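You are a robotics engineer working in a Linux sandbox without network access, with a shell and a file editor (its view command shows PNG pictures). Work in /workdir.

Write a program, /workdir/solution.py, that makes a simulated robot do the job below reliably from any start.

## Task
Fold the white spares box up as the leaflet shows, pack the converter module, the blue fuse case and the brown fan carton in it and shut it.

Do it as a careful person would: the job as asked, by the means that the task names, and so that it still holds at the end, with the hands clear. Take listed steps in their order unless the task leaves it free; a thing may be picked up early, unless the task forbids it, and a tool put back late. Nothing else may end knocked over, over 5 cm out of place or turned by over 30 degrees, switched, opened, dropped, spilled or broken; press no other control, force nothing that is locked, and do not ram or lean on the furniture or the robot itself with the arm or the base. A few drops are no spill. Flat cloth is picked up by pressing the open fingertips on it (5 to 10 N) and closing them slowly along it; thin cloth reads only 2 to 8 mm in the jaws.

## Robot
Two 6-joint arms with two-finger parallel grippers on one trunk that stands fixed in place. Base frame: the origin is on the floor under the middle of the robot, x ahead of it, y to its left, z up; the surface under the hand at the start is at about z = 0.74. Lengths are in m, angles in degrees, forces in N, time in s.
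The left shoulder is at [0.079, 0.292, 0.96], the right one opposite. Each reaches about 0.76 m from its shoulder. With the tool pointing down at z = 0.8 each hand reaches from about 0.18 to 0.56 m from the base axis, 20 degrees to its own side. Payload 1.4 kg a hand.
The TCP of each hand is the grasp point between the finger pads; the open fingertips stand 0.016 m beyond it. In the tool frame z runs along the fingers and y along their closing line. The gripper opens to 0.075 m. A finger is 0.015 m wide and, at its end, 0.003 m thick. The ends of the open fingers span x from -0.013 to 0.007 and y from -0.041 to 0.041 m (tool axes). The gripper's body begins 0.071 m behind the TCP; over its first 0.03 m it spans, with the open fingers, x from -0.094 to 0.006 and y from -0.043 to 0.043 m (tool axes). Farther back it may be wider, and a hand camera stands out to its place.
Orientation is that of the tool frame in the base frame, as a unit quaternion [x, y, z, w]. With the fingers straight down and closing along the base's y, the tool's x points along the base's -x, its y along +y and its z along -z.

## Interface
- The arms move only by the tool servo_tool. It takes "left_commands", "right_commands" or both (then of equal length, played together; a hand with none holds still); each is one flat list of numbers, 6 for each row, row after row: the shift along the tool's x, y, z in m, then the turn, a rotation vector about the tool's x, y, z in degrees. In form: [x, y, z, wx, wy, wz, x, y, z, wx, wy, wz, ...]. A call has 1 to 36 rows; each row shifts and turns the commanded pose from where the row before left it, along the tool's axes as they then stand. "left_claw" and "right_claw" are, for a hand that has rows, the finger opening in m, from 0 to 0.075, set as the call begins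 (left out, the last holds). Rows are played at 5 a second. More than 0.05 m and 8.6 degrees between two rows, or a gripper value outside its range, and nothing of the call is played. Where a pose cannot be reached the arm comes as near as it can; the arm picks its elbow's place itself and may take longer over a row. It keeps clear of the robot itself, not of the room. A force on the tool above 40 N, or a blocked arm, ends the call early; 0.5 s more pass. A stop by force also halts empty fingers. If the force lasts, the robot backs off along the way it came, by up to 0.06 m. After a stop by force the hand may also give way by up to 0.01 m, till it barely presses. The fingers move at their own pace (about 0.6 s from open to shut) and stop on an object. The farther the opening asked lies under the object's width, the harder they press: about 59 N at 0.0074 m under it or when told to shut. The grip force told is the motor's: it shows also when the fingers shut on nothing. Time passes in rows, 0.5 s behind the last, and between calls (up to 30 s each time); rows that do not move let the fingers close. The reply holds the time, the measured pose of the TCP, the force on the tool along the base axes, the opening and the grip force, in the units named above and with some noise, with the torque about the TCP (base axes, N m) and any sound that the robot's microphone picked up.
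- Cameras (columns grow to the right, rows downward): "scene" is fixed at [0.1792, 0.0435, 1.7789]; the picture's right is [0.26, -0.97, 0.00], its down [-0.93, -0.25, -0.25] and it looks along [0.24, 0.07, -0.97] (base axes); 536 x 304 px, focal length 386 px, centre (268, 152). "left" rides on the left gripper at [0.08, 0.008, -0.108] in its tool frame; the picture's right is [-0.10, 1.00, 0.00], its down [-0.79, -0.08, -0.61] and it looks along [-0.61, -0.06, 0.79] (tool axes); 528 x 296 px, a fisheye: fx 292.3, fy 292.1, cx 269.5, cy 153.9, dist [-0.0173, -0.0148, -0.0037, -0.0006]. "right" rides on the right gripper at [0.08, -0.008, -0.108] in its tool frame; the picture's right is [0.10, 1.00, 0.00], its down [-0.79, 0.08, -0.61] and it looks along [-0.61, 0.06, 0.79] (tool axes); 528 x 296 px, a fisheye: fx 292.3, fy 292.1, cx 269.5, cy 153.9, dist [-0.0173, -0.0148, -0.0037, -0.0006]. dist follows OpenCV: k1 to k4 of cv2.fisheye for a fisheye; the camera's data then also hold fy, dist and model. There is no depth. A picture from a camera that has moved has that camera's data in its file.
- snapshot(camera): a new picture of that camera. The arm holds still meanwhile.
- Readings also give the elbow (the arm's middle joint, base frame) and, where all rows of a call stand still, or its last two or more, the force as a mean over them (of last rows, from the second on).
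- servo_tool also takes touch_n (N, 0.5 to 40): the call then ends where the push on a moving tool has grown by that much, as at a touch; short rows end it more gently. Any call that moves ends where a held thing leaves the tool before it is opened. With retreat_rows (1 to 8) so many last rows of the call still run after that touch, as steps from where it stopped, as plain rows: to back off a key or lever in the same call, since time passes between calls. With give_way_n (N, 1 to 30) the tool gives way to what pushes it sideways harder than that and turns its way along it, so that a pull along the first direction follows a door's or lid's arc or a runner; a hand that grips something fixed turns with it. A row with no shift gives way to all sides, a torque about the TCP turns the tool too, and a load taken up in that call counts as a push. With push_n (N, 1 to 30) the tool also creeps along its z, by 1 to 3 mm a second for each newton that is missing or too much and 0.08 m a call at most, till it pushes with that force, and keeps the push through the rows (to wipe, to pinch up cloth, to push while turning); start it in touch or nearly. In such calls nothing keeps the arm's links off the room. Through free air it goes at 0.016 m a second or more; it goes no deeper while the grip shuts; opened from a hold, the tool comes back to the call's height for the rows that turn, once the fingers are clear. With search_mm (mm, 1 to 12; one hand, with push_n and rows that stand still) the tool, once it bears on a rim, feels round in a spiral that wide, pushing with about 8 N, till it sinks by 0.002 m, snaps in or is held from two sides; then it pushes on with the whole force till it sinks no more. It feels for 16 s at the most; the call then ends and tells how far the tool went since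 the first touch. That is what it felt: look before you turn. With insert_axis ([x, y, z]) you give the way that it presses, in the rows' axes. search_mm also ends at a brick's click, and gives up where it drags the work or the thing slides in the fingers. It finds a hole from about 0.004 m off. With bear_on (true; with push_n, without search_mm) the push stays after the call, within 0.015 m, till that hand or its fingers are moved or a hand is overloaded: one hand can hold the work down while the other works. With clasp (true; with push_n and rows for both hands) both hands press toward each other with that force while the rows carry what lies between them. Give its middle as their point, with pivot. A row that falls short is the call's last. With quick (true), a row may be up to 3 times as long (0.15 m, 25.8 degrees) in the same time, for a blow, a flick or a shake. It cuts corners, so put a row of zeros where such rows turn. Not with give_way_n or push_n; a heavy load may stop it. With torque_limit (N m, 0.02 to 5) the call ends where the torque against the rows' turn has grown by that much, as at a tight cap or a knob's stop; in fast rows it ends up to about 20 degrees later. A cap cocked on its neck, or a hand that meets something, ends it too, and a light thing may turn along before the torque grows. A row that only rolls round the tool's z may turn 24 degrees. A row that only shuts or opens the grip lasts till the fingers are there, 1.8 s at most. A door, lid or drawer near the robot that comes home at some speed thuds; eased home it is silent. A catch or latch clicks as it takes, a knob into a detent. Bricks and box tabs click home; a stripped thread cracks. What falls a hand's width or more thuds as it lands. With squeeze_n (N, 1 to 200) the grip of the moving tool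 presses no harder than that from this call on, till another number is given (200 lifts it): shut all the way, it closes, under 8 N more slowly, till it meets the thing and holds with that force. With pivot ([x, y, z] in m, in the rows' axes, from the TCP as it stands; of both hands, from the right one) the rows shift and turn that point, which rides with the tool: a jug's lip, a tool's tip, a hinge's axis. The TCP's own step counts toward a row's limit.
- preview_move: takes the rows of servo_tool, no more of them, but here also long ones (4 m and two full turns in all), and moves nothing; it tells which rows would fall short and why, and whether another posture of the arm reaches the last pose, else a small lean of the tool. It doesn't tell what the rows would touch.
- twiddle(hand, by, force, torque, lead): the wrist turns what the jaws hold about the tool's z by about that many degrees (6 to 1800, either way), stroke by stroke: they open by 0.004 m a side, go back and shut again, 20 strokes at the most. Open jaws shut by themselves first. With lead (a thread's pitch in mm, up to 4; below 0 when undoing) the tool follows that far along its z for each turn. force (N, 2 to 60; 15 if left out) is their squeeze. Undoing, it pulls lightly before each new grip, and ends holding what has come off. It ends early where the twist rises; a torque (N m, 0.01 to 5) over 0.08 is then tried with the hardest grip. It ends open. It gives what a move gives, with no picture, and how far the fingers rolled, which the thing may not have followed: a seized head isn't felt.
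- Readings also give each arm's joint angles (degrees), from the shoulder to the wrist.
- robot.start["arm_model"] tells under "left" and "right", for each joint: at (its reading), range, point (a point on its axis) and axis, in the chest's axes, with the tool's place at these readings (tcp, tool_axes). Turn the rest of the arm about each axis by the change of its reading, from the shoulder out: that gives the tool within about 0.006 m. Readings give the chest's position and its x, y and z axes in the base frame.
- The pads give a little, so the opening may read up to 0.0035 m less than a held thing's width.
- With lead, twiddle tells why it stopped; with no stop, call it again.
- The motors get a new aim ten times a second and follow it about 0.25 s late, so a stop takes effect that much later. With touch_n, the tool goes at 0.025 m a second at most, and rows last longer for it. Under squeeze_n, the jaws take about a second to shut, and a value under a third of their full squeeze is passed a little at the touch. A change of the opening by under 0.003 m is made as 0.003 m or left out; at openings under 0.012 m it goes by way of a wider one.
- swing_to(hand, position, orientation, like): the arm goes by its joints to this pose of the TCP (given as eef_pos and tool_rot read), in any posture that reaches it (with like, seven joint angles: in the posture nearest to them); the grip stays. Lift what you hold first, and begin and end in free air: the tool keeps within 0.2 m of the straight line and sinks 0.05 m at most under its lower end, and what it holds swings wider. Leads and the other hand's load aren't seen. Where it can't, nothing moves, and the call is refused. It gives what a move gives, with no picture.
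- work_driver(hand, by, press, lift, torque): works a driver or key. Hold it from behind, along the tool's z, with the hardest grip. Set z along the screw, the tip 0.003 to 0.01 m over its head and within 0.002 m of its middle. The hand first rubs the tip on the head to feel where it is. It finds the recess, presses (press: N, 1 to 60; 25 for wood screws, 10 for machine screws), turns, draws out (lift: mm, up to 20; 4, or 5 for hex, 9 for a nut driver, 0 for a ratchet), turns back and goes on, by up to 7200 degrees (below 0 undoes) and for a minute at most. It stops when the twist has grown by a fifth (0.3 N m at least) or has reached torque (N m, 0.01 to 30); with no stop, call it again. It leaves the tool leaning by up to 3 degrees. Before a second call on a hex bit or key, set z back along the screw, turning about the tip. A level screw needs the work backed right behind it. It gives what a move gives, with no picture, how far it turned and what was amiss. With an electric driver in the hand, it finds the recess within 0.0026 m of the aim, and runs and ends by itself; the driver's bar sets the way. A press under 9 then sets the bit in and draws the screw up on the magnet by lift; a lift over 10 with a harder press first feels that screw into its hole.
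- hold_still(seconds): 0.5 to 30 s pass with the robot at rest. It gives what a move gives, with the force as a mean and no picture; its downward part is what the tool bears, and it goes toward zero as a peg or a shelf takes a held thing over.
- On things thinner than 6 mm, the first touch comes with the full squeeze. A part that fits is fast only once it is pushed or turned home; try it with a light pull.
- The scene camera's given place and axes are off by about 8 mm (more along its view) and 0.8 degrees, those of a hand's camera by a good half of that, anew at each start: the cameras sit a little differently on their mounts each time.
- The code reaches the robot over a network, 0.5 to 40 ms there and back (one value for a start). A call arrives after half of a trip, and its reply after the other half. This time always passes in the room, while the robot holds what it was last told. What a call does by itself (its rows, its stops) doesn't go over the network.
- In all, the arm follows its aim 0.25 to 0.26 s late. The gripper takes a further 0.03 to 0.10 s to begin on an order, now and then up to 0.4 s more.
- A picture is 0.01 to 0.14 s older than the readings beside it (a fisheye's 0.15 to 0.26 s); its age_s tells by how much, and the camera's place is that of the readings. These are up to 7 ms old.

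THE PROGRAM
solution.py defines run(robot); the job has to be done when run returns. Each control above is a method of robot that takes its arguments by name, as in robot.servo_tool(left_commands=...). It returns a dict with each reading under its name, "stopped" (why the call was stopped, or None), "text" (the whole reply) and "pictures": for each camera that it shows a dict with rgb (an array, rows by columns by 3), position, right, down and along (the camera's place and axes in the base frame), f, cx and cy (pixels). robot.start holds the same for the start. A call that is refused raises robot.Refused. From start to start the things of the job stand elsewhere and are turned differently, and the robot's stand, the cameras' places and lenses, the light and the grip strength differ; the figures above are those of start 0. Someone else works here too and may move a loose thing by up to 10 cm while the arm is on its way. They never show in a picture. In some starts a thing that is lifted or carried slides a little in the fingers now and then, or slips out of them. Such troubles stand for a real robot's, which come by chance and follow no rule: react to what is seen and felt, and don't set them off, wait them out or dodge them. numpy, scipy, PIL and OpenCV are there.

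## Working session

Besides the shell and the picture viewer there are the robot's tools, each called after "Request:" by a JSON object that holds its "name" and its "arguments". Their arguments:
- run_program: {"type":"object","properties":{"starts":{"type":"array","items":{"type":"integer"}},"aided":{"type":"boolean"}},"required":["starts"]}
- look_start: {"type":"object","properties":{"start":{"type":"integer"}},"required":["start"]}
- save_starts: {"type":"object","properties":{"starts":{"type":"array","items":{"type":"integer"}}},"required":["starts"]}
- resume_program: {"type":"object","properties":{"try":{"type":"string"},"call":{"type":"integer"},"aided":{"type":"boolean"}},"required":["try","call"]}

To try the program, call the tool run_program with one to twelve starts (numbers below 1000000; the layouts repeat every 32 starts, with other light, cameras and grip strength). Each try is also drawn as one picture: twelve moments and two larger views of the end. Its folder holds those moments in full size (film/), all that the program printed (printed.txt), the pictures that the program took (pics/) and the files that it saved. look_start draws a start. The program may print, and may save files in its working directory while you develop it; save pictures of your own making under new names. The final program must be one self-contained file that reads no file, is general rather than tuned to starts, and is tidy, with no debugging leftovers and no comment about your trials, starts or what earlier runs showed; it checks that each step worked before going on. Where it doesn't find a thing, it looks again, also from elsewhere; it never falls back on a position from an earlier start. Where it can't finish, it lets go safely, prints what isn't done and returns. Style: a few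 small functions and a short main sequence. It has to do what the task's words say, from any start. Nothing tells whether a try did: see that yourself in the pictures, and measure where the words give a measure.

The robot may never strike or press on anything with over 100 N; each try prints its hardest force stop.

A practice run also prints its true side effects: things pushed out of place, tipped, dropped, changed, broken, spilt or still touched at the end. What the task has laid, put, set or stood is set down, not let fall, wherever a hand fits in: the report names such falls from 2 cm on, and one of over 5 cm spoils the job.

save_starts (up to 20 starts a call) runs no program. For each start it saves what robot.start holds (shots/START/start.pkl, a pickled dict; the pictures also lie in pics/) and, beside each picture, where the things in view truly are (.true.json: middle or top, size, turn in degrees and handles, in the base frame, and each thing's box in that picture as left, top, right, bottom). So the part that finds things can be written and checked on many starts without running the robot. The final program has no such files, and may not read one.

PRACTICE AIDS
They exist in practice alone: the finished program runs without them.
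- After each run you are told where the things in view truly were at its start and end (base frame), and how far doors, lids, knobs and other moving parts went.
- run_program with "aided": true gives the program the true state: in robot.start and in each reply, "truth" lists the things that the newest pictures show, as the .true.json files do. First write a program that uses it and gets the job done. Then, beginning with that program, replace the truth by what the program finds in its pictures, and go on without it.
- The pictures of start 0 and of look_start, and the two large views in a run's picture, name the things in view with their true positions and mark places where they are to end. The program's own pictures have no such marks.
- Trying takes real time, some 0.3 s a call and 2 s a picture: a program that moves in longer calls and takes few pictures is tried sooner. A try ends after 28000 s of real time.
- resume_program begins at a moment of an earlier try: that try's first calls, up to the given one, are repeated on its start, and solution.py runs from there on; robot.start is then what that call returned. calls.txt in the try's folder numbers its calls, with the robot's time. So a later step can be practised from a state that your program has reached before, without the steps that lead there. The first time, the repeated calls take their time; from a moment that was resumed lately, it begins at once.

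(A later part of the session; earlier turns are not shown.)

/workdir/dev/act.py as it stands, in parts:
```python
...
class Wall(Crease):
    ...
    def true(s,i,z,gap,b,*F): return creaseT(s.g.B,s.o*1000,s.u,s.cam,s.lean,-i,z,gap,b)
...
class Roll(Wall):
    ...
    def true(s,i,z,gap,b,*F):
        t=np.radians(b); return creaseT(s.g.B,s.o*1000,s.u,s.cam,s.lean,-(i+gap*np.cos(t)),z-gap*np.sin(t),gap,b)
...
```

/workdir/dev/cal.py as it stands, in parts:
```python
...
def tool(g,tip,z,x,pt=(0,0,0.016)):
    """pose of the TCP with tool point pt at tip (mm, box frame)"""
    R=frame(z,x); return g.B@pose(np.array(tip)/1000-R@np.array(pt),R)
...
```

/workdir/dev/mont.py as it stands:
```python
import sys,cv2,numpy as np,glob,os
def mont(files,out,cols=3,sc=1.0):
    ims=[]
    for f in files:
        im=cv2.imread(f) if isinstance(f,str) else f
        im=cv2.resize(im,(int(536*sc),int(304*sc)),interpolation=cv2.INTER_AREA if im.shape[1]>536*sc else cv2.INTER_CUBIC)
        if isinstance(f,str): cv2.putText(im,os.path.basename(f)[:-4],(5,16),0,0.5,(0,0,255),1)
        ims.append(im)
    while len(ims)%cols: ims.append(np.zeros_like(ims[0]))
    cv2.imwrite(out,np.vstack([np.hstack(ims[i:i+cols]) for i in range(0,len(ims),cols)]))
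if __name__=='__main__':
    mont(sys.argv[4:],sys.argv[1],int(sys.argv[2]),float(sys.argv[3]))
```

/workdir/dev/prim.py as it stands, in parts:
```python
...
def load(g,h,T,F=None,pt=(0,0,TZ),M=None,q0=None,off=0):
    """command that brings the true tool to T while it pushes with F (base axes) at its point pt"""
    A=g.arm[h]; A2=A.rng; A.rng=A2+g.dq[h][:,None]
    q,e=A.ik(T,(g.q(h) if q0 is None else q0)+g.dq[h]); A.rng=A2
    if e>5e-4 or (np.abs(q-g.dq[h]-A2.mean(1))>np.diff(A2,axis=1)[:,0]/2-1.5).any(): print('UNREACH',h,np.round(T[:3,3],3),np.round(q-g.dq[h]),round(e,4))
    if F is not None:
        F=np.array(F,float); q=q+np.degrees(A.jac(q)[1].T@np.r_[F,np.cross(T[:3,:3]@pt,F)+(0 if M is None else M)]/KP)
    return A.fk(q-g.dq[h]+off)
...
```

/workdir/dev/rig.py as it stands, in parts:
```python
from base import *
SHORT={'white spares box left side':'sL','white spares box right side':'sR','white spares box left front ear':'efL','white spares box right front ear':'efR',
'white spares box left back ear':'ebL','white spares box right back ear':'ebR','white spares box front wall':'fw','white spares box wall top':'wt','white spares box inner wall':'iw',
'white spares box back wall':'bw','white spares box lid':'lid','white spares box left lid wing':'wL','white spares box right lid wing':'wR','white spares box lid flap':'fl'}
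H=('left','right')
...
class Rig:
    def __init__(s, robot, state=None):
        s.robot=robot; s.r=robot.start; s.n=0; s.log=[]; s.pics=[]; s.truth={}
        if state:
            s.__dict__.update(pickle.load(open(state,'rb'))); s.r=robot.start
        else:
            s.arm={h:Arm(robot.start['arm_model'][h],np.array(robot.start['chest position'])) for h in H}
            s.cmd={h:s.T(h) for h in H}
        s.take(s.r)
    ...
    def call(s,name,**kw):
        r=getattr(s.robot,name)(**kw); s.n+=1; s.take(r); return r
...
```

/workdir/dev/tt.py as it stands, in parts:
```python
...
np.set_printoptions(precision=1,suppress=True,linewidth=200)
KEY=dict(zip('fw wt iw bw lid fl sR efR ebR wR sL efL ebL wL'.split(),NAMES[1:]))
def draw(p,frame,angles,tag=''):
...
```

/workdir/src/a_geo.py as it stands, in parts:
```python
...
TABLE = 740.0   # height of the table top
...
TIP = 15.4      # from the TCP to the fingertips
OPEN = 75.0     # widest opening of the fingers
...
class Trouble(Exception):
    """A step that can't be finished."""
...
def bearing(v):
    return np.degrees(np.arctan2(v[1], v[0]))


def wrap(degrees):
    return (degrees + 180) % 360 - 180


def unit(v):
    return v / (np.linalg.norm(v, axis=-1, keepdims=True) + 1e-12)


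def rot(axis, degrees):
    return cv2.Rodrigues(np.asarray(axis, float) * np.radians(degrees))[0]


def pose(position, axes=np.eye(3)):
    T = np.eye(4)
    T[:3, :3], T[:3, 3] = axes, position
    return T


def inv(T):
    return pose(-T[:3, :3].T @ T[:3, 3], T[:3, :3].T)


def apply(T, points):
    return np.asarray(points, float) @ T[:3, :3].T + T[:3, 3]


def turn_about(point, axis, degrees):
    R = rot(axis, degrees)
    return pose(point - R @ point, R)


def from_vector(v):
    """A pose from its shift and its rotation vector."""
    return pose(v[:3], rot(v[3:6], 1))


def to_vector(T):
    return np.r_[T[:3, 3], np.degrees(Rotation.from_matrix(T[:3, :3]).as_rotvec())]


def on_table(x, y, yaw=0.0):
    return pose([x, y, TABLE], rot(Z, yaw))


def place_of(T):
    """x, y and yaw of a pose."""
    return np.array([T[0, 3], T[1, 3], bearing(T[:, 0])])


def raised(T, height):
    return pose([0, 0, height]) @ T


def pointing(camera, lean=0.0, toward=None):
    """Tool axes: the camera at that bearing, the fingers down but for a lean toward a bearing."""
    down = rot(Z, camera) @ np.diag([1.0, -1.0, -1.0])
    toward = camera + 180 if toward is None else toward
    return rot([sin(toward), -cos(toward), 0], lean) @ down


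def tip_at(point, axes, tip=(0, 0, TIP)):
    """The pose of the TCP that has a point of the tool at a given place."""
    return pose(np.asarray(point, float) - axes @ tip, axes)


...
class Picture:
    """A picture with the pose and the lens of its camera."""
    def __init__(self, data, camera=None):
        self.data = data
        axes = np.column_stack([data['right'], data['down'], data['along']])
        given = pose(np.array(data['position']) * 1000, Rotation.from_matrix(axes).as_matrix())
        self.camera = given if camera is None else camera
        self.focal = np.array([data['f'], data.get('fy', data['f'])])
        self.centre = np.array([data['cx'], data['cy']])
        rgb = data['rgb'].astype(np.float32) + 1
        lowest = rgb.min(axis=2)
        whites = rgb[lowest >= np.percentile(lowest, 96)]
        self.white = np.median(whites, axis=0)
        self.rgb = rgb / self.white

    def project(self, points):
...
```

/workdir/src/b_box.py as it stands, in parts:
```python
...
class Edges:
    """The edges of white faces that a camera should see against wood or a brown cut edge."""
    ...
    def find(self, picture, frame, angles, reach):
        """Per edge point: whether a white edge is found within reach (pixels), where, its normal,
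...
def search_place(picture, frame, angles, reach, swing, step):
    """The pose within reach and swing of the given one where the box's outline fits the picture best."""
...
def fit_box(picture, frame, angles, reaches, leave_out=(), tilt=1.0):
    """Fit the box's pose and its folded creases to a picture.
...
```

```bash
cd /workdir; python3 dev/mont.py v/m.png 4 0.75 $(for i in 0 1 2 3 4 5 6 7 8 9 10 11 12 13 14 15; do ls shots/$i/pics/*scene.png | head -1; done)
```

```text
(no output)
```

View /workdir/v/m.png

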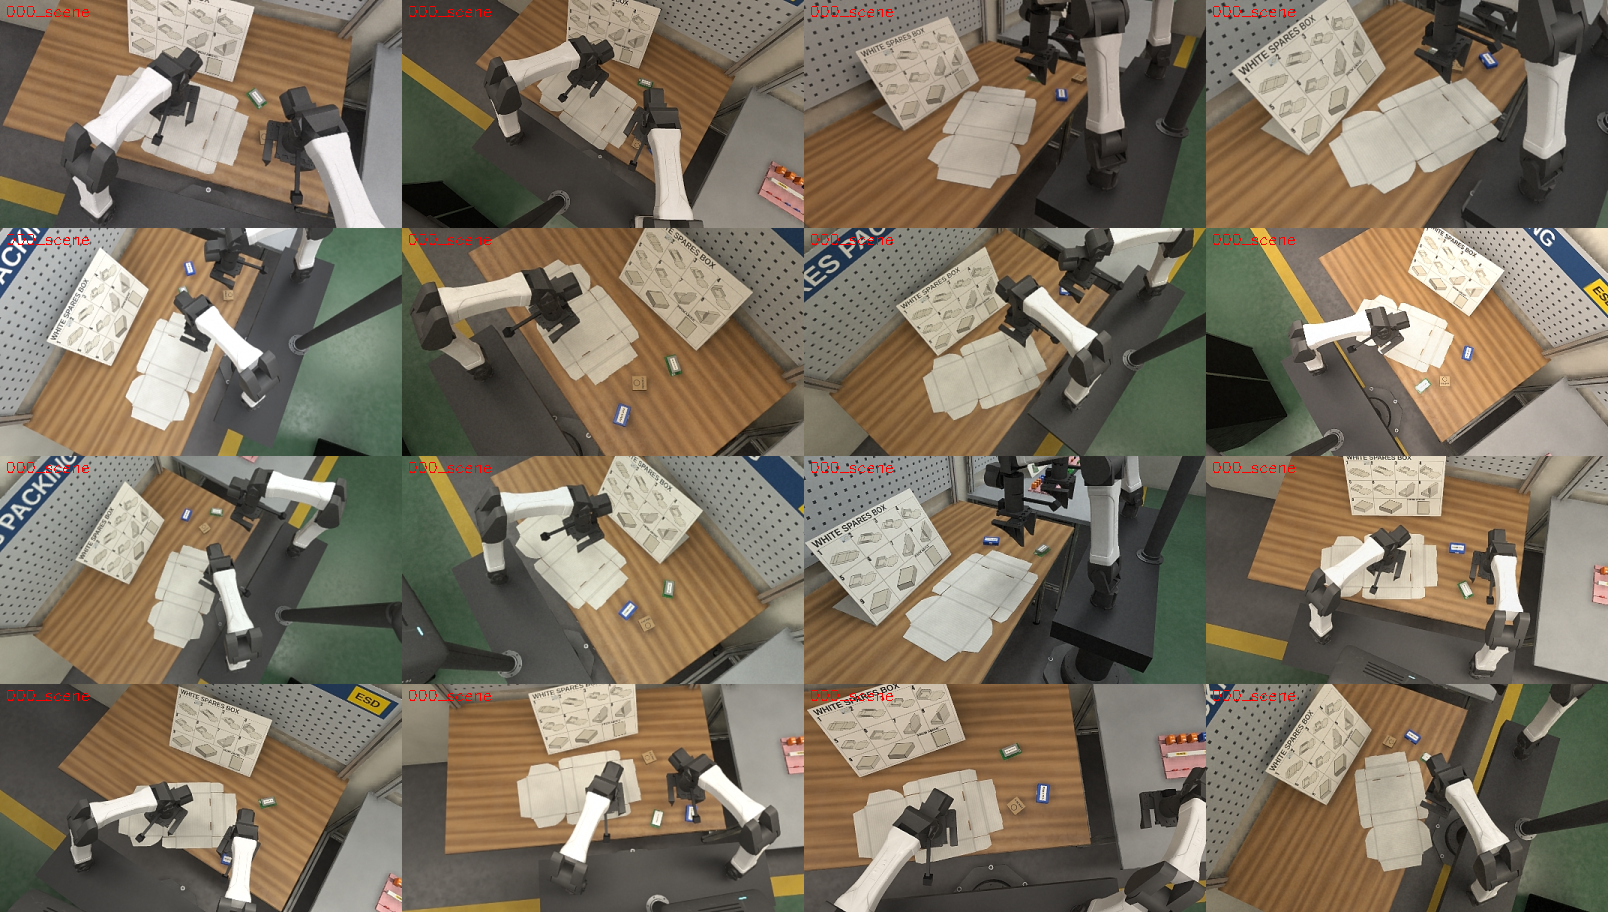

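```bash
cd /workdir; cat > /tmp/it.py <<'E'
import json,glob,numpy as np,pickle
for i in range(32):
    T={}
    for f in glob.glob('shots/%d/pics/*.true.json'%i)+glob.glob('shots/%d/*.true.json'%i):
        d=json.load(open(f)); d=d if isinstance(d,list) else d.get('things',d)
        for t in d: T[t['name']]=t
    if i==0: print([k for k in T if 'spares box ' not in k]); print(T['white spares box']); print([v for k,v in T.items() if 'conv' in k or 'leaf' in k])
    o=''
    for k,t in T.items():
        if 'spares box ' in k: continue
        c=np.array(t.get('centre',t.get('top')))*1000
        o+=' %s(%d,%d,%d)'%(k.split()[0][:4],c[0],c[1],t.get('yaw',0))+('r%d'%np.hypot(c[0]-60,c[1]+300) if k[:2] in('co','bl','br') else '')
    s=pickle.load(open('shots/%d/start.pkl'%i,'rb'))
    print(i,o,'cam',np.round(s['pictures']['scene']['position'],2))
E
python3 /tmp/it.py; ls -la --time-style=full-iso runs/076_start0 runs/042_start0 | head -30; tail -3 runs/076_start0/calls.txt
```

```text
['white spares box', 'converter module', 'blue fuse case', 'brown fan carton']
{'name': 'white spares box', 'centre': [0.415, 0.133, 0.741], 'size': [0.203, 0.163, 0.003], 'yaw': -5.0, 'tilt': 0, 'foot_top_z': [0.74, 0.743], 'box': [164, 1, 328, 159]}
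[{'name': 'converter module', 'centre': [0.571, -0.081, 0.749], 'size': [0.076, 0.044, 0.018], 'yaw': -130.0, 'tilt': 0, 'foot_top_z': [0.74, 0.758], 'box': [105, 167, 147, 206]}]
0  whit(415,133,-5) conv(571,-81,-130)r555 blue(406,-308,-120)r346 brow(434,-145,18)r404 cam [0.18 0.04 1.78]
1  whit(376,102,-3) conv(631,-24,103)r634 blue(373,-229,-26)r320 brow(340,-150,95)r317 cam [ 0.16 -0.07  1.73]
2  whit(517,124,22) conv(518,-207,5)r467 blue(355,-137,119)r337 brow(346,-303,85)r286 cam [0.02 0.79 1.37]
3  whit(389,181,-23) conv(558,-89,11)r540 blue(377,-158,146)r347 brow(456,-59,110)r463 cam [0.12 0.72 1.49]
4  whit(435,233,3) conv(533,-67,-45)r527 blue(565,-201,130)r514 brow(324,-141,116)r308 cam [0.24 0.36 1.81]
5  whit(439,263,0) conv(616,-34,-111)r616 blue(356,-69,36)r375 brow(473,-16,55)r501 cam [ 0.24 -0.14  1.85]
6  whit(381,340,-29) conv(519,-32,-93)r531 blue(361,-171,-147)r327 brow(375,-19,-35)r422 leaf(684,256,-101) cam [0.21 0.52 1.77]
7  whit(515,206,31) conv(410,-32,-176)r440 blue(692,-27,38)r688 brow(510,-74,-35)r503 cam [ 0.31 -0.03  1.9 ]
8  whit(437,88,14) conv(521,-351,-158)r463 blue(661,-241,99)r603 brow(525,-223,-111)r471 cam [0.28 0.19 1.81]
9  whit(366,229,13) conv(618,-66,46)r605 blue(422,-51,16)r439 brow(454,-134,173)r427 cam [ 0.2  -0.21  1.9 ]
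10  whit(458,269,-3) conv(350,-24,77)r400 blue(577,20,-158)r608 brow(517,-99,-151)r499 cam [0.08 0.91 1.39]
11  whit(426,112,12) conv(384,-221,-143)r333 blue(565,-152,-83)r526 brow(543,-279,8)r483 cam [ 0.05 -0.05  2.1 ]
12  whit(485,75,34) conv(716,-178,136)r667 blue(394,-167,108)r359 brow(512,-214,122)r460 cam [ 0.14 -0.18  2.08]
13  whit(468,198,5) conv(300,-60,-21)r339 blue(307,-206,-13)r264 brow(577,-58,18)r570 cam [0.1  0.18 2.1 ]
14  whit(433,116,8) conv(656,-142,-72)r616 blue(480,-245,169)r423 brow(442,-141,34)r413 cam [ 0.26 -0.08  1.89]
15  whit(519,44,32) conv(417,-175,-13)r378 blue(531,-253,166)r473 brow(624,-187,84)r575 cam [0.35 0.26 1.8 ]
16  whit(409,278,30) conv(586,-69,53)r574 blue(336,-19,99)r393 brow(483,-85,-156)r474 cam [ 0.12 -0.2   1.86]
17  whit(431,192,-19) conv(503,-62,29)r502 blue(360,-153,3)r334 brow(514,-261,-4)r455 cam [ 0.15 -0.23  2.09]
18  whit(455,140,-30) conv(678,30,-93)r700 blue(359,-141,-110)r338 brow(497,-165,82)r457 cam [0.28 0.39 1.75]
19  whit(456,110,34) conv(592,-187,111)r543 blue(407,-252,-34)r350 brow(402,-150,-141)r373 cam [ 0.21 -0.05  1.79]
20  whit(401,126,11) conv(404,-147,41)r376 blue(270,-117,-165)r278 brow(331,-285,92)r271 cam [ 0.21 -0.03  1.78]
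21  whit(424,104,5) conv(541,-260,87)r482 blue(477,-165,-150)r438 brow(421,-256,54)r363 cam [0.11 0.04 1.74]
22  whit(504,164,-172) conv(584,-330,-4)r524 blue(383,-219,83)r333 brow(595,-240,97)r538 cam [0.26 0.01 1.82]
23  whit(319,136,11) conv(554,-202,172)r503 blue(376,-251,65)r319 brow(294,-191,-105)r258 cam [0.32 0.77 1.5 ]
24  whit(503,115,-21) conv(590,-166,95)r546 blue(405,-268,91)r346 brow(494,-149,-38)r459 cam [0.34 0.35 1.72]
25  whit(439,118,20) conv(328,-174,-17)r296 blue(521,-123,72)r493 brow(515,-277,-137)r455 cam [0.14 0.8  1.39]
26  whit(504,171,45) conv(642,-80,29)r622 blue(471,-202,39)r422 brow(428,-52,-120)r443 cam [ 0.3  -0.    1.81]
27  whit(342,69,2) conv(466,-216,-91)r414 blue(348,-250,-97)r292 brow(544,-142,-153)r509 cam [0.09 0.   1.72]
28  whit(388,283,-4) conv(345,-77,110)r361 blue(237,-15,-107)r335 brow(449,-60,58)r457 cam [0.18 0.97 1.33]
29  whit(451,137,9) conv(517,-164,-9)r476 blue(370,-132,54)r352 brow(365,-274,164)r306 cam [0.22 0.69 1.61]
30  whit(404,52,0) conv(248,-262,104)r191 blue(411,-253,-144)r354 brow(503,-306,-115)r443 cam [ 0.08 -0.37  2.08]
31  whit(478,194,30) conv(492,-246,-61)r435 blue(343,-145,80)r322 brow(555,-76,-117)r543 cam [ 0.16 -0.09  1.77]
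runs/042_start0:
total 4960
drwxr-xr-x  4 agent agent    4096 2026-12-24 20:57:33.924878393 +0000 .
drwxr-xr-x 76 agent agent    4096 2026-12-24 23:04:25.313242266 +0000 ..
-rw-r--r--  1 agent agent    8856 1970-01-01 00:00:00.000000000 +0000 calls.txt
drwxr-xr-x  2 agent agent    4096 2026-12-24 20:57:33.912878393 +0000 film
-rw-r--r--  1 agent agent 1554688 1970-01-01 00:00:00.000000000 +0000 film.png
-rw-r--r--  1 agent agent 3458703 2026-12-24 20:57:07.836877146 +0000 log.pkl
drwxr-xr-x  2 agent agent    4096 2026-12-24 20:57:00.112411490 +0000 pics
-rw-r--r--  1 agent agent    1373 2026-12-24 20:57:07.834766377 +0000 printed.txt
-rw-r--r--  1 agent agent    1058 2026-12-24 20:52:01.210534032 +0000 solution.py
-rw-r--r--  1 agent agent    6792 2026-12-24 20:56:40.063646565 +0000 state_364.pkl
-rw-r--r--  1 agent agent    6800 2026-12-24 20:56:55.731957773 +0000 state_383.pkl
-rw-r--r--  1 agent agent    6801 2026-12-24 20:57:07.834766377 +0000 state_396.pkl

runs/076_start0:
total 3296
drwxr-xr-x  4 agent agent    4096 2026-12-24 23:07:15.605250407 +0000 .
drwxr-xr-x 76 agent agent    4096 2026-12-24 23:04:25.313242266 +0000 ..
-rw-r--r--  1 agent agent   20800 1970-01-01 00:00:00.000000000 +0000 calls.txt
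drwxr-xr-x  2 agent agent    4096 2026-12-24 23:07:15.581250405 +0000 film
-rw-r--r--  1 agent agent 1133945 1970-01-01 00:00:00.000000000 +0000 film.png
-rw-r--r--  1 agent agent 2174249 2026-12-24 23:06:01.343190776 +0000 log.pkl
drwxr-xr-x  2 agent agent    4096 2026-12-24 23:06:01.334256202 +0000 pics
-rw-r--r--  1 agent agent    1413 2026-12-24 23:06:01.342623545 +0000 printed.txt
-rw-r--r--  1 agent agent    1099 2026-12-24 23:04:25.318994009 +0000 solution.py
-rw-r--r--  1 agent agent    6628 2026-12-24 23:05:14.263266681 +0000 state_888.pkl
-rw-r--r--  1 agent agent    6756 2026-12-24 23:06:01.342623545 +0000 state_903.pkl
901 1975.2 s hold_still
902 1975.2 s snapshot
903 1975.2 s snapshot
```

```bash
cd /workdir; cat > /tmp/it2.py <<'E'
import json,glob,numpy as np,cv2
ims=[]
for i in range(32):
    for f in sorted(glob.glob('shots/%d/pics/*right.true.json'%i)):
        d=json.load(open(f)); d=d if isinstance(d,list) else d.get('things',d)
        im=cv2.imread(f.replace('.true.json','.png'))
        for t in d:
            if t['name'][:2] in('co','bl','br'):
                l,tp,r,b=t['box']; c=((l+r)//2,(tp+b)//2)
                if min(c)>45 and c[0]<480 and c[1]<250 and r-l>40: ims.append((t['name'],cv2.resize(im[c[1]-45:c[1]+45,c[0]-45:c[0]+45],None,fx=2,fy=2,interpolation=cv2.INTER_CUBIC)))
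ims=[i for n,i in sorted(ims,key=lambda a:a[0])]; print(len(ims))
ims=ims[:40]
while len(ims)%8: ims.append(ims[0]*0)
cv2.imwrite('v/m.png',np.vstack([np.hstack(ims[i:i+8]) for i in range(0,len(ims),8)]))
E
python3 /tmp/it2.py; python3 - <<'E'
import pickle,glob,numpy as np,sys
sys.path.insert(0,'/workdir/dev')
from scipy.spatial.transform import Rotation as R
for f in sorted(glob.glob('/workdir/runs/0[1-7]*/log.pkl')):
    L=pickle.load(open(f,'rb'))['log']
    for k,(n,r,c) in enumerate(L):
        if r.get('stopped') and k>0:
            print(f[14:17],n,r['stopped'][:130])
E
```

```text
016 100 stopped in row 2 (left hand): the force on the tool passed its limit at 40 N (the readings are from after the stop); the commanded
024 141 stopped in row 6 (left hand): the force on the tool passed its limit at 42 N (the readings are from after the stop); the commanded
025 118 stopped in row 2 (left hand): the force on the tool passed its limit at 40 N (the readings are from after the stop); the commanded
032 269 stopped in row 6 (right hand): the arm was blocked (hand on something outside); the commanded pose is now the measured one
032 324 stopped in row 6 (right hand): the arm was blocked (hand on something outside); the commanded pose is now the measured one
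032 326 stopped in row 9 (left hand): the arm was blocked (arm near the other arm); the commanded pose is now the measured one
045 415 stopped in row 2 (right hand): the force on the tool passed its limit at 40 N (the readings are from after the stop); the commande
051 418 stopped in row 5 (left hand): the arm was blocked (hand on something outside); the commanded pose is now the measured one
051 429 stopped in row 5 (left hand): the arm was blocked (hand on something outside); the commanded pose is now the measured one
053 460 stopped in row 1 (right hand): the held thing left the tool; the commanded pose is now the measured one
057 107 stopped in row 2 (left hand): the force on the tool passed its limit at 40 N (the readings are from after the stop); the commanded
061 501 stopped in row 1 (right hand): the held thing left the tool; the commanded pose is now the measured one
063 518 stopped in row 3 (right hand): the held thing left the tool; the commanded pose is now the measured one
067 524 stopped in row 4 (right hand): the held thing left the tool; the commanded pose is now the measured one
067 539 stopped in row 2 (right hand): the force on the tool passed its limit at 40 N (the readings are from after the stop); the commande
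070 595 stopped in row 7 (left hand): the arm was blocked (hand on something outside); the commanded pose is now the measured one
070 606 stopped in row 6 (left hand): the arm was blocked (hand on something outside); the commanded pose is now the measured one
070 630 stopped in row 2 (left hand): the arm was blocked (hand on something outside); the commanded pose is now the measured one
070 632 stopped in row 2 (left hand): the arm was blocked (hand on something outside); the commanded pose is now the measured oneTraceback (most recent call last):
  File "/tmp/it2.py", line 9, in <module>
    l,tp,r,b=t['box']; c=((l+r)//2,(tp+b)//2)
             ~^^^^^^^
KeyError: 'box'
```

View /workdir/v/m.png

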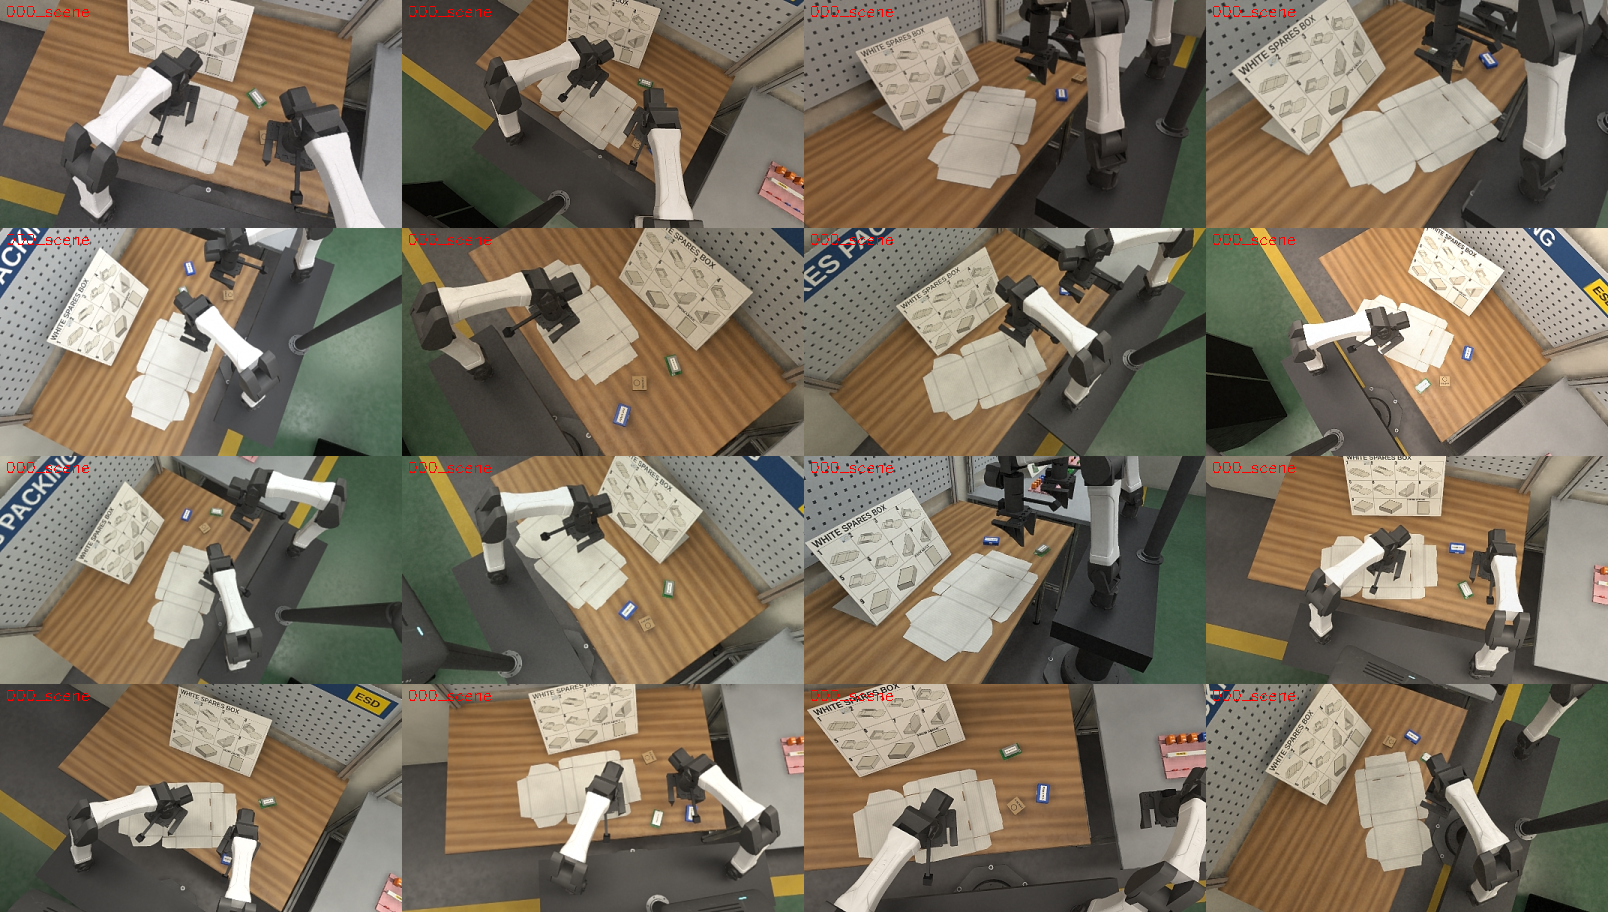

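```bash
cd /workdir; cat > src/c_arm.py <<'E'

# ---------------------------------------------------------------- arms and hands

JOINTS = [0, 1, 3, 4, 5, 6]                            # of the seven readings, those that move
STIFFNESS = np.array([80, 80, 80, 10, 10, 10]) * 17.45   # of the joints, N mm for each degree
MOST_TRIM = np.array([5, 5, 4, 20, 20, 8])
FINGERTIP = np.array([0, 0, TIP])
SEEN_TIPS = np.array([[7.2, -38.6, 12], [7.2, 38.6, 12]])   # ends of the open fingers as a camera sees them
BULK = np.array([*itertools.product((-94, 6), (-43, 43), (-71, -101)),
                 *itertools.product((62, 100), (-25, 25), (-95, -128))])   # corners of gripper and camera


class Arm:
    """The kinematics of an arm."""

    def __init__(self, model, chest):
        self.home = np.array(model['at'])[JOINTS]
        self.limits = np.array(model['range'])[JOINTS].T
        self.points = apply(chest, 1000 * np.array(model['point'])[JOINTS])
        self.axes = unit(np.array(model['axis'])[JOINTS]) @ chest[:3, :3].T
        self.tool = chest @ pose(1000 * np.array(model['tcp']), square(np.transpose(model['tool_axes'])))

    def chain(self, joints):
        """The pose of the TCP, and each joint's place and axis."""
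        T, points, axes = np.eye(4), [], []
        for point, axis, angle in zip(self.points, self.axes, joints - self.home):
            points.append(apply(T, point))
            axes.append(T[:3, :3] @ axis)
            T = T @ turn_about(point, axis, angle)
        return T @ self.tool, np.array(points), np.array(axes)

    def forward(self, joints):
        return self.chain(joints)[0]

    def torques(self, joints, point, force):
        """What each joint gives to a force at a point of the tool."""
        T, points, axes = self.chain(joints)
        return np.cross(axes, apply(T, point) - points) @ force

    def inverse(self, goal, joints, offsets):
        """The joint angles for a pose, found from the given ones, and by how much they miss it."""
        for _ in range(30):
            T, points, axes = self.chain(joints)
            error = np.r_[goal[:3, 3] - T[:3, 3], 200 * cv2.Rodrigues(goal[:3, :3] @ T[:3, :3].T)[0].ravel()]
            J = np.radians(np.hstack([np.cross(axes, T[:3, 3] - points), 200 * axes]))
            step = np.linalg.solve(J @ J.T + 0.02 * np.eye(6), J @ error)
            before, joints = joints, np.clip(joints + step * min(1, 25 / (np.abs(step).max() + 1e-9)),
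                                             *(self.limits + offsets))
            if np.abs(joints - before).max() < 0.02:
                break
        return joints, np.linalg.norm(error)


class Hand:
    """An arm with its gripper and camera. Poses are true ones; commands are in the terms of the readings."""

    def __init__(self, rig, name, start):
        self.rig, self.name = rig, name
        self.arm = Arm(start['arm_model'][name],
                       pose(1000 * np.array(start['chest position']), np.transpose(start['chest axes'])))
        self.offsets, self.trim = np.zeros((2, 6))
        self.command = self.reading
        self.mount = inv(self.reading) @ Picture(start['pictures'][name]).camera
        self.holding = False

    def read(self, what):
        return np.array(self.rig.readings[f'{self.name}_{what}'])

    @property
    def reading(self):
        return pose(1000 * self.read('eef_pos'), Rotation.from_quat(self.read('tool_rot')).as_matrix())

    @property
    def joints(self):
        return self.read('joint angles')[JOINTS] + self.offsets

    @property
    def pose(self):
        return self.arm.forward(self.joints) @ inv(self.arm.forward(self.joints - self.offsets)) @ self.reading

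    @property
    def gap(self):
        return 1000 * float(self.read('finger_gap'))

    def radial(self, point):
        """The bearing of a point from the shoulder."""
        return bearing(point[:2] - self.arm.points[0, :2])

    def posture(self, goal):
        """The joint angles for any pose, and by how much they miss it."""
        heading = self.radial(goal[:3, 3]) * self.arm.axes[0, 2]
        roll = wrap(self.radial(goal[:3, 3]) + 180 - bearing(goal[:, 0])) * self.arm.axes[0, 2]
        seed = np.clip(np.r_[heading, 25, 85, 60, 90, roll], *self.arm.limits)
        return self.arm.inverse(goal, seed, self.offsets)

    def ease(self, poses):
        """How well the arm runs through these poses: above 0 if clear of joint limits, table and trunk."""
        joints, scores = self.posture(poses[0])[0], [20]
        for T in poses:
            joints, miss = self.arm.inverse(T, joints, self.offsets)
            if miss > 1:
                return -miss
            bulk, wrist = np.vstack([apply(T, BULK), T[:3, 3]]), self.arm.chain(joints)[1][3:5]
            scores += [np.abs(self.arm.limits + self.offsets - joints).min() - 2, (joints[2] - self.offsets[2]) / 2,
                       bulk[:-1, 2].min() - TABLE - 15, wrist[:, 2].min() - TABLE - 60,
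                       off_trunk(bulk) - 35, off_trunk(wrist) - 70]
        return min(scores)

    def choose(self, options, poses_of):
        """The easiest of some options, the earlier ones preferred, or None if the arm can do none."""
        best, best_score = None, -np.inf
        for rank, option in enumerate(options):
            handicap = 8 * rank / len(options)
            if best_score >= 20 - handicap:
                break
            ease = self.ease(poses_of(option))
            if ease > 0 and ease - handicap > best_score:
                best, best_score = option, ease - handicap
        return best

    def aim(self, goal, press=0.0, point=FINGERTIP):
        """The command that brings the soft arm to a pose while a point of the tool presses down."""
        joints = self.arm.inverse(goal, self.joints, self.offsets)[0]
        give = self.arm.torques(joints, point, -press * Z) / STIFFNESS
        return self.arm.forward(joints - self.offsets + self.trim + give)

    def play(self, commands, gap=None, squeeze=200, still=0, step=30, turn=7):
        """Run through commands in rows; tells whether the last was reached without a stop."""
        way = [self.command]
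        for T in commands:
            move = to_vector(inv(way[-1]) @ T)
            count = int(max(np.linalg.norm(move[:3]) / step, np.linalg.norm(move[3:]) / turn)) + 1
            way += [way[-1] @ from_vector(move * (i + 1) / count) for i in range(count)]
        way += way[-1:] * still
        grip = {} if gap is None else {f'{self.name}_claw': float(np.clip(gap, 0, OPEN)) / 1000, 'squeeze_n': squeeze}
        for first in range(0, len(way) - 1, 36):
            part = way[first:first + 37]
            rows = [to_vector(inv(a) @ b) * [1e-3, 1e-3, 1e-3, 1, 1, 1] for a, b in zip(part, part[1:])]
            self.command = part[-1]
            reply = self.rig.call('servo_tool', **{f'{self.name}_commands': np.ravel(rows).tolist()}, **grip)
            if reply['stopped'] or any('out of reach' in key for key in reply):
                self.rig.after_stop(self)
                return False
        return True

    def go(self, *goals, press=0.0, **how):
        return self.play([self.aim(T, press) for T in goals], **how)

    def learn(self, goal, gain=0.7):
        """Trim the joints' commands by what the arm lags behind a pose."""
        lag = self.arm.inverse(goal, self.joints, self.offsets)[0] - self.joints
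        self.trim = np.clip(self.trim + gain * lag, -MOST_TRIM, MOST_TRIM)

    def settle(self, goal, **how):
        """Go to a pose in free air and make up for friction and sag."""
        self.go(goal, **how)
        self.learn(goal)
        self.go(goal)

    def lift(self, height, **how):
        """Stop pressing and go straight up."""
        self.holding, self.trim = False, np.zeros(6)
        self.go(self.pose, raised(self.pose, height), step=20, **how)

    def travel(self, goal, gap=OPEN):
        """Go anywhere, by way of a height that clears the box."""
        def high(T):
            return raised(T, max(0, TABLE + self.rig.height() + 55 - T[2, 3]))

        self.holding, self.trim = False, np.zeros(6)
        for _ in range(3):
            start = self.arm.inverse(high(self.pose), self.joints, self.offsets)[0]
            end = self.posture(high(goal))[0]
            way = [self.arm.inverse(high(self.arm.forward(joints)), joints, self.offsets)[0]
                   for joints in np.linspace(start, end, int(np.abs(end - start).max() / 12) + 2)]
            way.append(self.arm.inverse(goal, end, self.offsets)[0])
            if self.play([self.arm.forward(j - self.offsets) for j in way], gap, still=2, step=45, turn=8):
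                return
            self.lift(40)
        raise Trouble(f"the {self.name} hand can't get to where it is needed")

    def park(self):
        """Draw the hand back to its own side."""
        side = np.sign(self.arm.points[0, 1])
        rest = pose([260, 460 * side, TABLE + 260], pointing(180 + 40 * side))
        if np.linalg.norm(self.pose[:3, 3] - rest[:3, 3]) > 50:
            self.travel(rest)

    def view(self, target, around=0.0, distance=320.0):
        """Point the camera at a place from about that far, and from so far round from the arm's own side."""
        def at(option):
            further, lean, swing = option
            axes = pointing(self.radial(target) + 180 + around * swing, lean)
            return [tip_at(target, axes, apply(self.mount, [0, 0, distance + further]))]

        option = self.choose(list(itertools.product((0, 50, 110), (0, -12, 12, 24), (1, 0.5))), at)
        if option:
            self.travel(*at(option))
        return option is not None

    def photo(self):
        return Picture(self.rig.call('snapshot', camera=self.name)['pictures'][self.name], self.pose @ self.mount)

    def hold(self, point, axes, press):
        """Press the shut fingers on a point and stay there."""
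        above, near, on = (tip_at(point - axes[:, 2] * back, axes) for back in (80, 8, 0))
        self.travel(above, gap=0)
        self.settle(near)
        self.go(on, press=3, step=4)
        self.holding = self.go(on, press=press)


def off_trunk(points):
    """The least distance of some points from the beam that carries the shoulders."""
    return np.hypot(np.maximum(points[:, 0] - 167, 0), np.maximum(points[:, 2] - 860, 0)).min()


class Section:
    """Moves of a hand in an upright plane across the box, the fingers closing in that plane.

    A way point is (inward, up, gap, tilt[, press]): the place of one fingertip from the origin, the
    opening, the tilt of the gripper's body toward the inside, and a force downward.
    """

    def __init__(self, hand, origin, outward, side, lean=0.0, finger='inner'):
        self.hand, self.origin, self.frame = hand, np.r_[origin, 0], hand.rig.frame
        self.out = rot(Z, outward) @ X
        self.axes = pointing(outward + 90 * side, lean)
        self.sign = -np.sign(self.axes[:, 1] @ self.out) * (1 if finger == 'inner' else -1)
        self.corner, self.last = 6.5 * np.sign(lean), None

    def tip(self, gap):
        return np.array([self.corner, self.sign * gap / 2, TIP])

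    def pose(self, inward, up, gap, tilt, *_):
        axes = rot(np.cross(self.out, Z), tilt) @ self.axes
        return self.frame @ tip_at(self.origin - inward * self.out + up * Z, axes, self.tip(gap))

    def hover(self, *point):
        self.hand.travel(self.pose(*point), gap=point[2])
        self.last = point

    def look(self, *creases):
        self.hand.rig.look(self.hand, *creases)
        self.frame = self.hand.rig.frame

    def go(self, *way, **how):
        self.last = way[-1][:4]
        return self.hand.play([self.hand.aim(self.pose(*w), sum(w[4:]), self.tip(w[2])) for w in way], **how)

    def settle(self, point, **how):
        self.hand.settle(self.pose(*point), **how)
        self.last = point

    def follow(self, *way, step=9, again=0):
        """Go through way points in short steps, making up after each for what the arm lags behind."""
        for point in way:
            start, end = np.array(self.last), np.array(point)
            count = int(np.abs((end - start) * [1, 1, 0.7, 1.5]).max() / step) + 1
            for part in [*np.linspace(0, 1, count + 1)[1:], *[1] * again]:
                w = start + (end - start) * part
                if self.go(w, gap=w[2] if abs(end[2] - start[2]) > 1 else None):
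                    self.hand.learn(self.pose(*w))
E
python3 - <<'E'
s=open('/workdir/src/a_geo.py').read()
s=s.replace('''def pose(position''','''def square(axes):
    """Rounded axes made exactly square."""
    return Rotation.from_matrix(axes).as_matrix()


def pose(position''').replace("Rotation.from_matrix(axes).as_matrix())\n        self.camera","square(axes))\n        self.camera")
open('/workdir/src/a_geo.py','w').write(s)
import pickle
d=pickle.load(open('/workdir/shots/0/start.pkl','rb')); print(d.keys()); print(d['arm_model']['left']); print(d['arm_model']['right']['axis'])
E
```

```text
dict_keys(['stopped', 'text', 'clock', 'left_eef_pos', 'left_tool_rot', 'left_force', 'left_ft_torque', 'left_finger_gap', 'left_grasp_force', 'left_joint angles', 'left_elbow', 'right_eef_pos', 'right_tool_rot', 'right_force', 'right_ft_torque', 'right_finger_gap', 'right_grasp_force', 'right_joint angles', 'right_elbow', 'chest position', 'chest axes', 'pictures', 'arm_model'])
{'at': [22.11, 22.15, 0.0, 84.21, 73.42, 90.14, 21.98], 'range': [[-148.0, 173.0], [-88.0, 118.0], [0.0, 0.0], [2.0, 175.0], [-88.0, 88.0], [2.0, 178.0], [-118.0, 118.0]], 'point': [[0.06, 0.3, -0.0409], [0.0785, 0.2924, 0.0], [0.0785, 0.2924, 0.0], [0.1707, 0.255, 0.2445], [0.4042, 0.1602, 0.2331], [0.4411, 0.1452, 0.1593], [0.4046, 0.1601, 0.1238]], 'axis': [[0.0, 0.0, -1.0], [0.3764, 0.9265, 0.0], [0.0, 0.0, 0.0], [0.3764, 0.9265, 0.0], [0.3764, 0.9265, 0.0], [0.9265, -0.3764, 0.004], [-0.0046, -0.0008, 1.0]], 'slides': [False, False, False, False, False, False, False], 'tcp': [0.3612, 0.1603, -0.0074], 'tool_axes': [[-1.0, 0.0023, -0.0046], [0.0023, 1.0, 0.0008], [0.0046, 0.0008, -1.0]]}
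[[0.0, 0.0, 1.0], [-0.4782, 0.8783, 0.0], [0.0, 0.0, 0.0], [-0.4782, 0.8783, 0.0], [-0.4782, 0.8783, 0.0], [-0.8782, -0.4782, -0.0121], [0.0083, 0.01, -0.9999]]
```

```bash
cd /workdir; cat > dev/lib.py <<'E'
import glob,pickle,time,json,sys,os
SRC=os.environ.get('SRC','/workdir/src')
exec(compile(''.join(open(f).read() for f in sorted(glob.glob(SRC+'/[a-z]_*.py'))),'ALL','exec'))
np.set_printoptions(precision=1,suppress=True,linewidth=220)
KEY=dict(zip('fw wt iw bw lid fl sR efR ebR wR sL efL ebL wL'.split(),NAMES[1:])); ABB={v:k for k,v in KEY.items()}
SHORT={'white spares box left side':'sL','white spares box right side':'sR','white spares box left front ear':'efL','white spares box right front ear':'efR',
'white spares box left back ear':'ebL','white spares box right back ear':'ebR','white spares box front wall':'fw','white spares box wall top':'wt','white spares box inner wall':'iw',
'white spares box back wall':'bw','white spares box lid':'lid','white spares box left lid wing':'wL','white spares box right lid wing':'wR','white spares box lid flap':'fl','white spares box':'box'}
def draw(p,frame,angles,tag=''):
    im=p.data['rgb'][:,:,::-1].copy(); e=Edges(p,frame,angles); f,seen,n,br=e.find(p,frame,angles,2.5)
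    for u,k in zip(p.project(e.points(frame,angles)),f): cv2.circle(im,(int(u[0]*16),int(u[1]*16)),16,(255,0,0) if k else (0,0,255),-1,cv2.LINE_AA,4)
    cv2.putText(im,tag,(4,14),0,.5,(0,255,0),1); return im
def sheet(ims,c=3,f='/workdir/v/m.png',size=(528,296)):
    ims=[cv2.resize(i,size) if size else i for i in ims]
    while len(ims)%c: ims.append(ims[0]*0)
    cv2.imwrite(f,np.vstack([np.hstack(ims[i:i+c]) for i in range(0,len(ims),c)]))
def shot_truth(i):
    T={}
    for f in glob.glob('/workdir/shots/%d/pics/*.true.json'%i):
        d=json.load(open(f)); d=d if isinstance(d,list) else d.get('things',d)
        for t in d: T[SHORT.get(t['name'],t['name'])]=t
    return T
def tframe(t): return on_table(t['centre'][0]*1000,t['centre'][1]*1000,t['yaw'])
E
cat > /tmp/t1.py <<'E'
exec(open('/workdir/dev/lib.py').read())
FLAT=dict.fromkeys(NAMES[1:],0.0)
for i in range(32):
    s=pickle.load(open('/workdir/shots/%d/start.pkl'%i,'rb')); p=Picture(s['pictures']['scene']); B=tframe(shot_truth(i)['box']); t0=time.time()
    f=search_place(p,on_table(430,190),FLAT,208,180,16); t1=time.time()-t0
    f2=search_place(p,f,FLAT,20,8,5); F,_,n,sh=fit_box(p,f2,FLAT,(5,3,2))
    print(i,'%.1f'%t1,place_of(inv(B)@f),place_of(inv(B)@F),n,'%.2f'%sh)
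E
python3 /tmp/t1.py
```

```text
0 1.2 [-17.7   7.5  -2.2] [-17.7   8.3   0.1] 252 0.68
1 1.0 [5.6 8.3 2.2] [3.2 4.8 0.8] 177 0.52
2 1.1 [29.9  7.3  2.8] [33.8  2.6  1.2] 323 0.78
3 1.2 [-10.    5.5  -3.4] [-5.   3.3 -0.3] 285 0.71
4 1.2 [ 10.4 -11.6   2.6] [ 1.4 -5.6  0.8] 270 0.72
5 1.2 [ 7.   7.  -0.8] [ 8.9 -0.1  0.4] 272 0.77
6 1.1 [10.  17.   2.6] [11.4 10.   1. ] 296 0.80
7 1.1 [-12.5 -11.1   0.2] [-12.5 -11.2  -1.1] 298 0.75
8 1.1 [  2.4 -27.4  -2. ] [  2.7 -28.    0.9] 190 0.54
9 1.1 [-59.1 -42.8  88.6] [-55.7 -40.5  89.4] 87 0.34
10 1.1 [19.1 18.   2.2] [26.5 15.8  1. ] 331 0.80
11 1.1 [  0.2 -18.4   0. ] [  7.3 -18.7   0.1] 258 0.72
12 1.1 [ 4.8 19.7 -2.8] [ 5.2  9.3 -0.6] 159 0.53
13 1.1 [ 9.3 -8.8  0.6] [  3.7 -10.7   0.3] 301 0.76
14 1.1 [-17.4  12.5  -2.4] [-8.4 11.9 -0.4] 289 0.73
15 1.0 [ -1.5 -15.6  -0.8] [  0.1 -12.2   0.8] 260 0.65
16 1.1 [-13.5  -1.4   1.2] [-11.6   3.3  -0.1] 179 0.53
17 1.1 [-5.5 12.9 -1. ] [-4.1  7.9  0.5] 270 0.67
18 1.0 [10.9 27.1 -2.8] [15.5 18.2  0.7] 234 0.68
19 1.1 [ 0.7 18.9 -2.8] [ 5.4 14.3 -0.5] 204 0.60
20 1.1 [-2.9  0.6  1. ] [4.  1.2 0.3] 253 0.70
21 1.1 [-9.4  6.8  0.6] [-0.8 -0.3 -0.2] 248 0.67
22 1.0 [10.7  4.5 -1.6] [13.1 -5.4 -0.4] 271 0.69
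23 1.1 [0.2 6.1 1. ] [5.6 1.2 0.9] 255 0.69
24 1.0 [17.5 18.5  1. ] [12.4  6.6  0.2] 254 0.76
25 1.1 [ 9.3  5.1 -1.6] [11.4 -6.3 -0.5] 326 0.79
26 1.1 [-16.3  -2.1  -1. ] [-6.6  3.1  0.6] 231 0.65
27 1.1 [8.3 8.7 3.6] [2.5 7.7 0.2] 231 0.61
28 1.1 [ 10.9 -12.3   3.2] [ 7.5 -7.8  0.8] 319 0.77
29 1.0 [11.6  3.2  3. ] [ 4.7 -0.8  0.9] 311 0.76
30 1.1 [-22.   10.   -0.8] [-15.3  14.    0.2] 231 0.67
31 1.1 [-2.  -3.5  1.2] [ 3.4 -8.1 -0.6] 156 0.57
```

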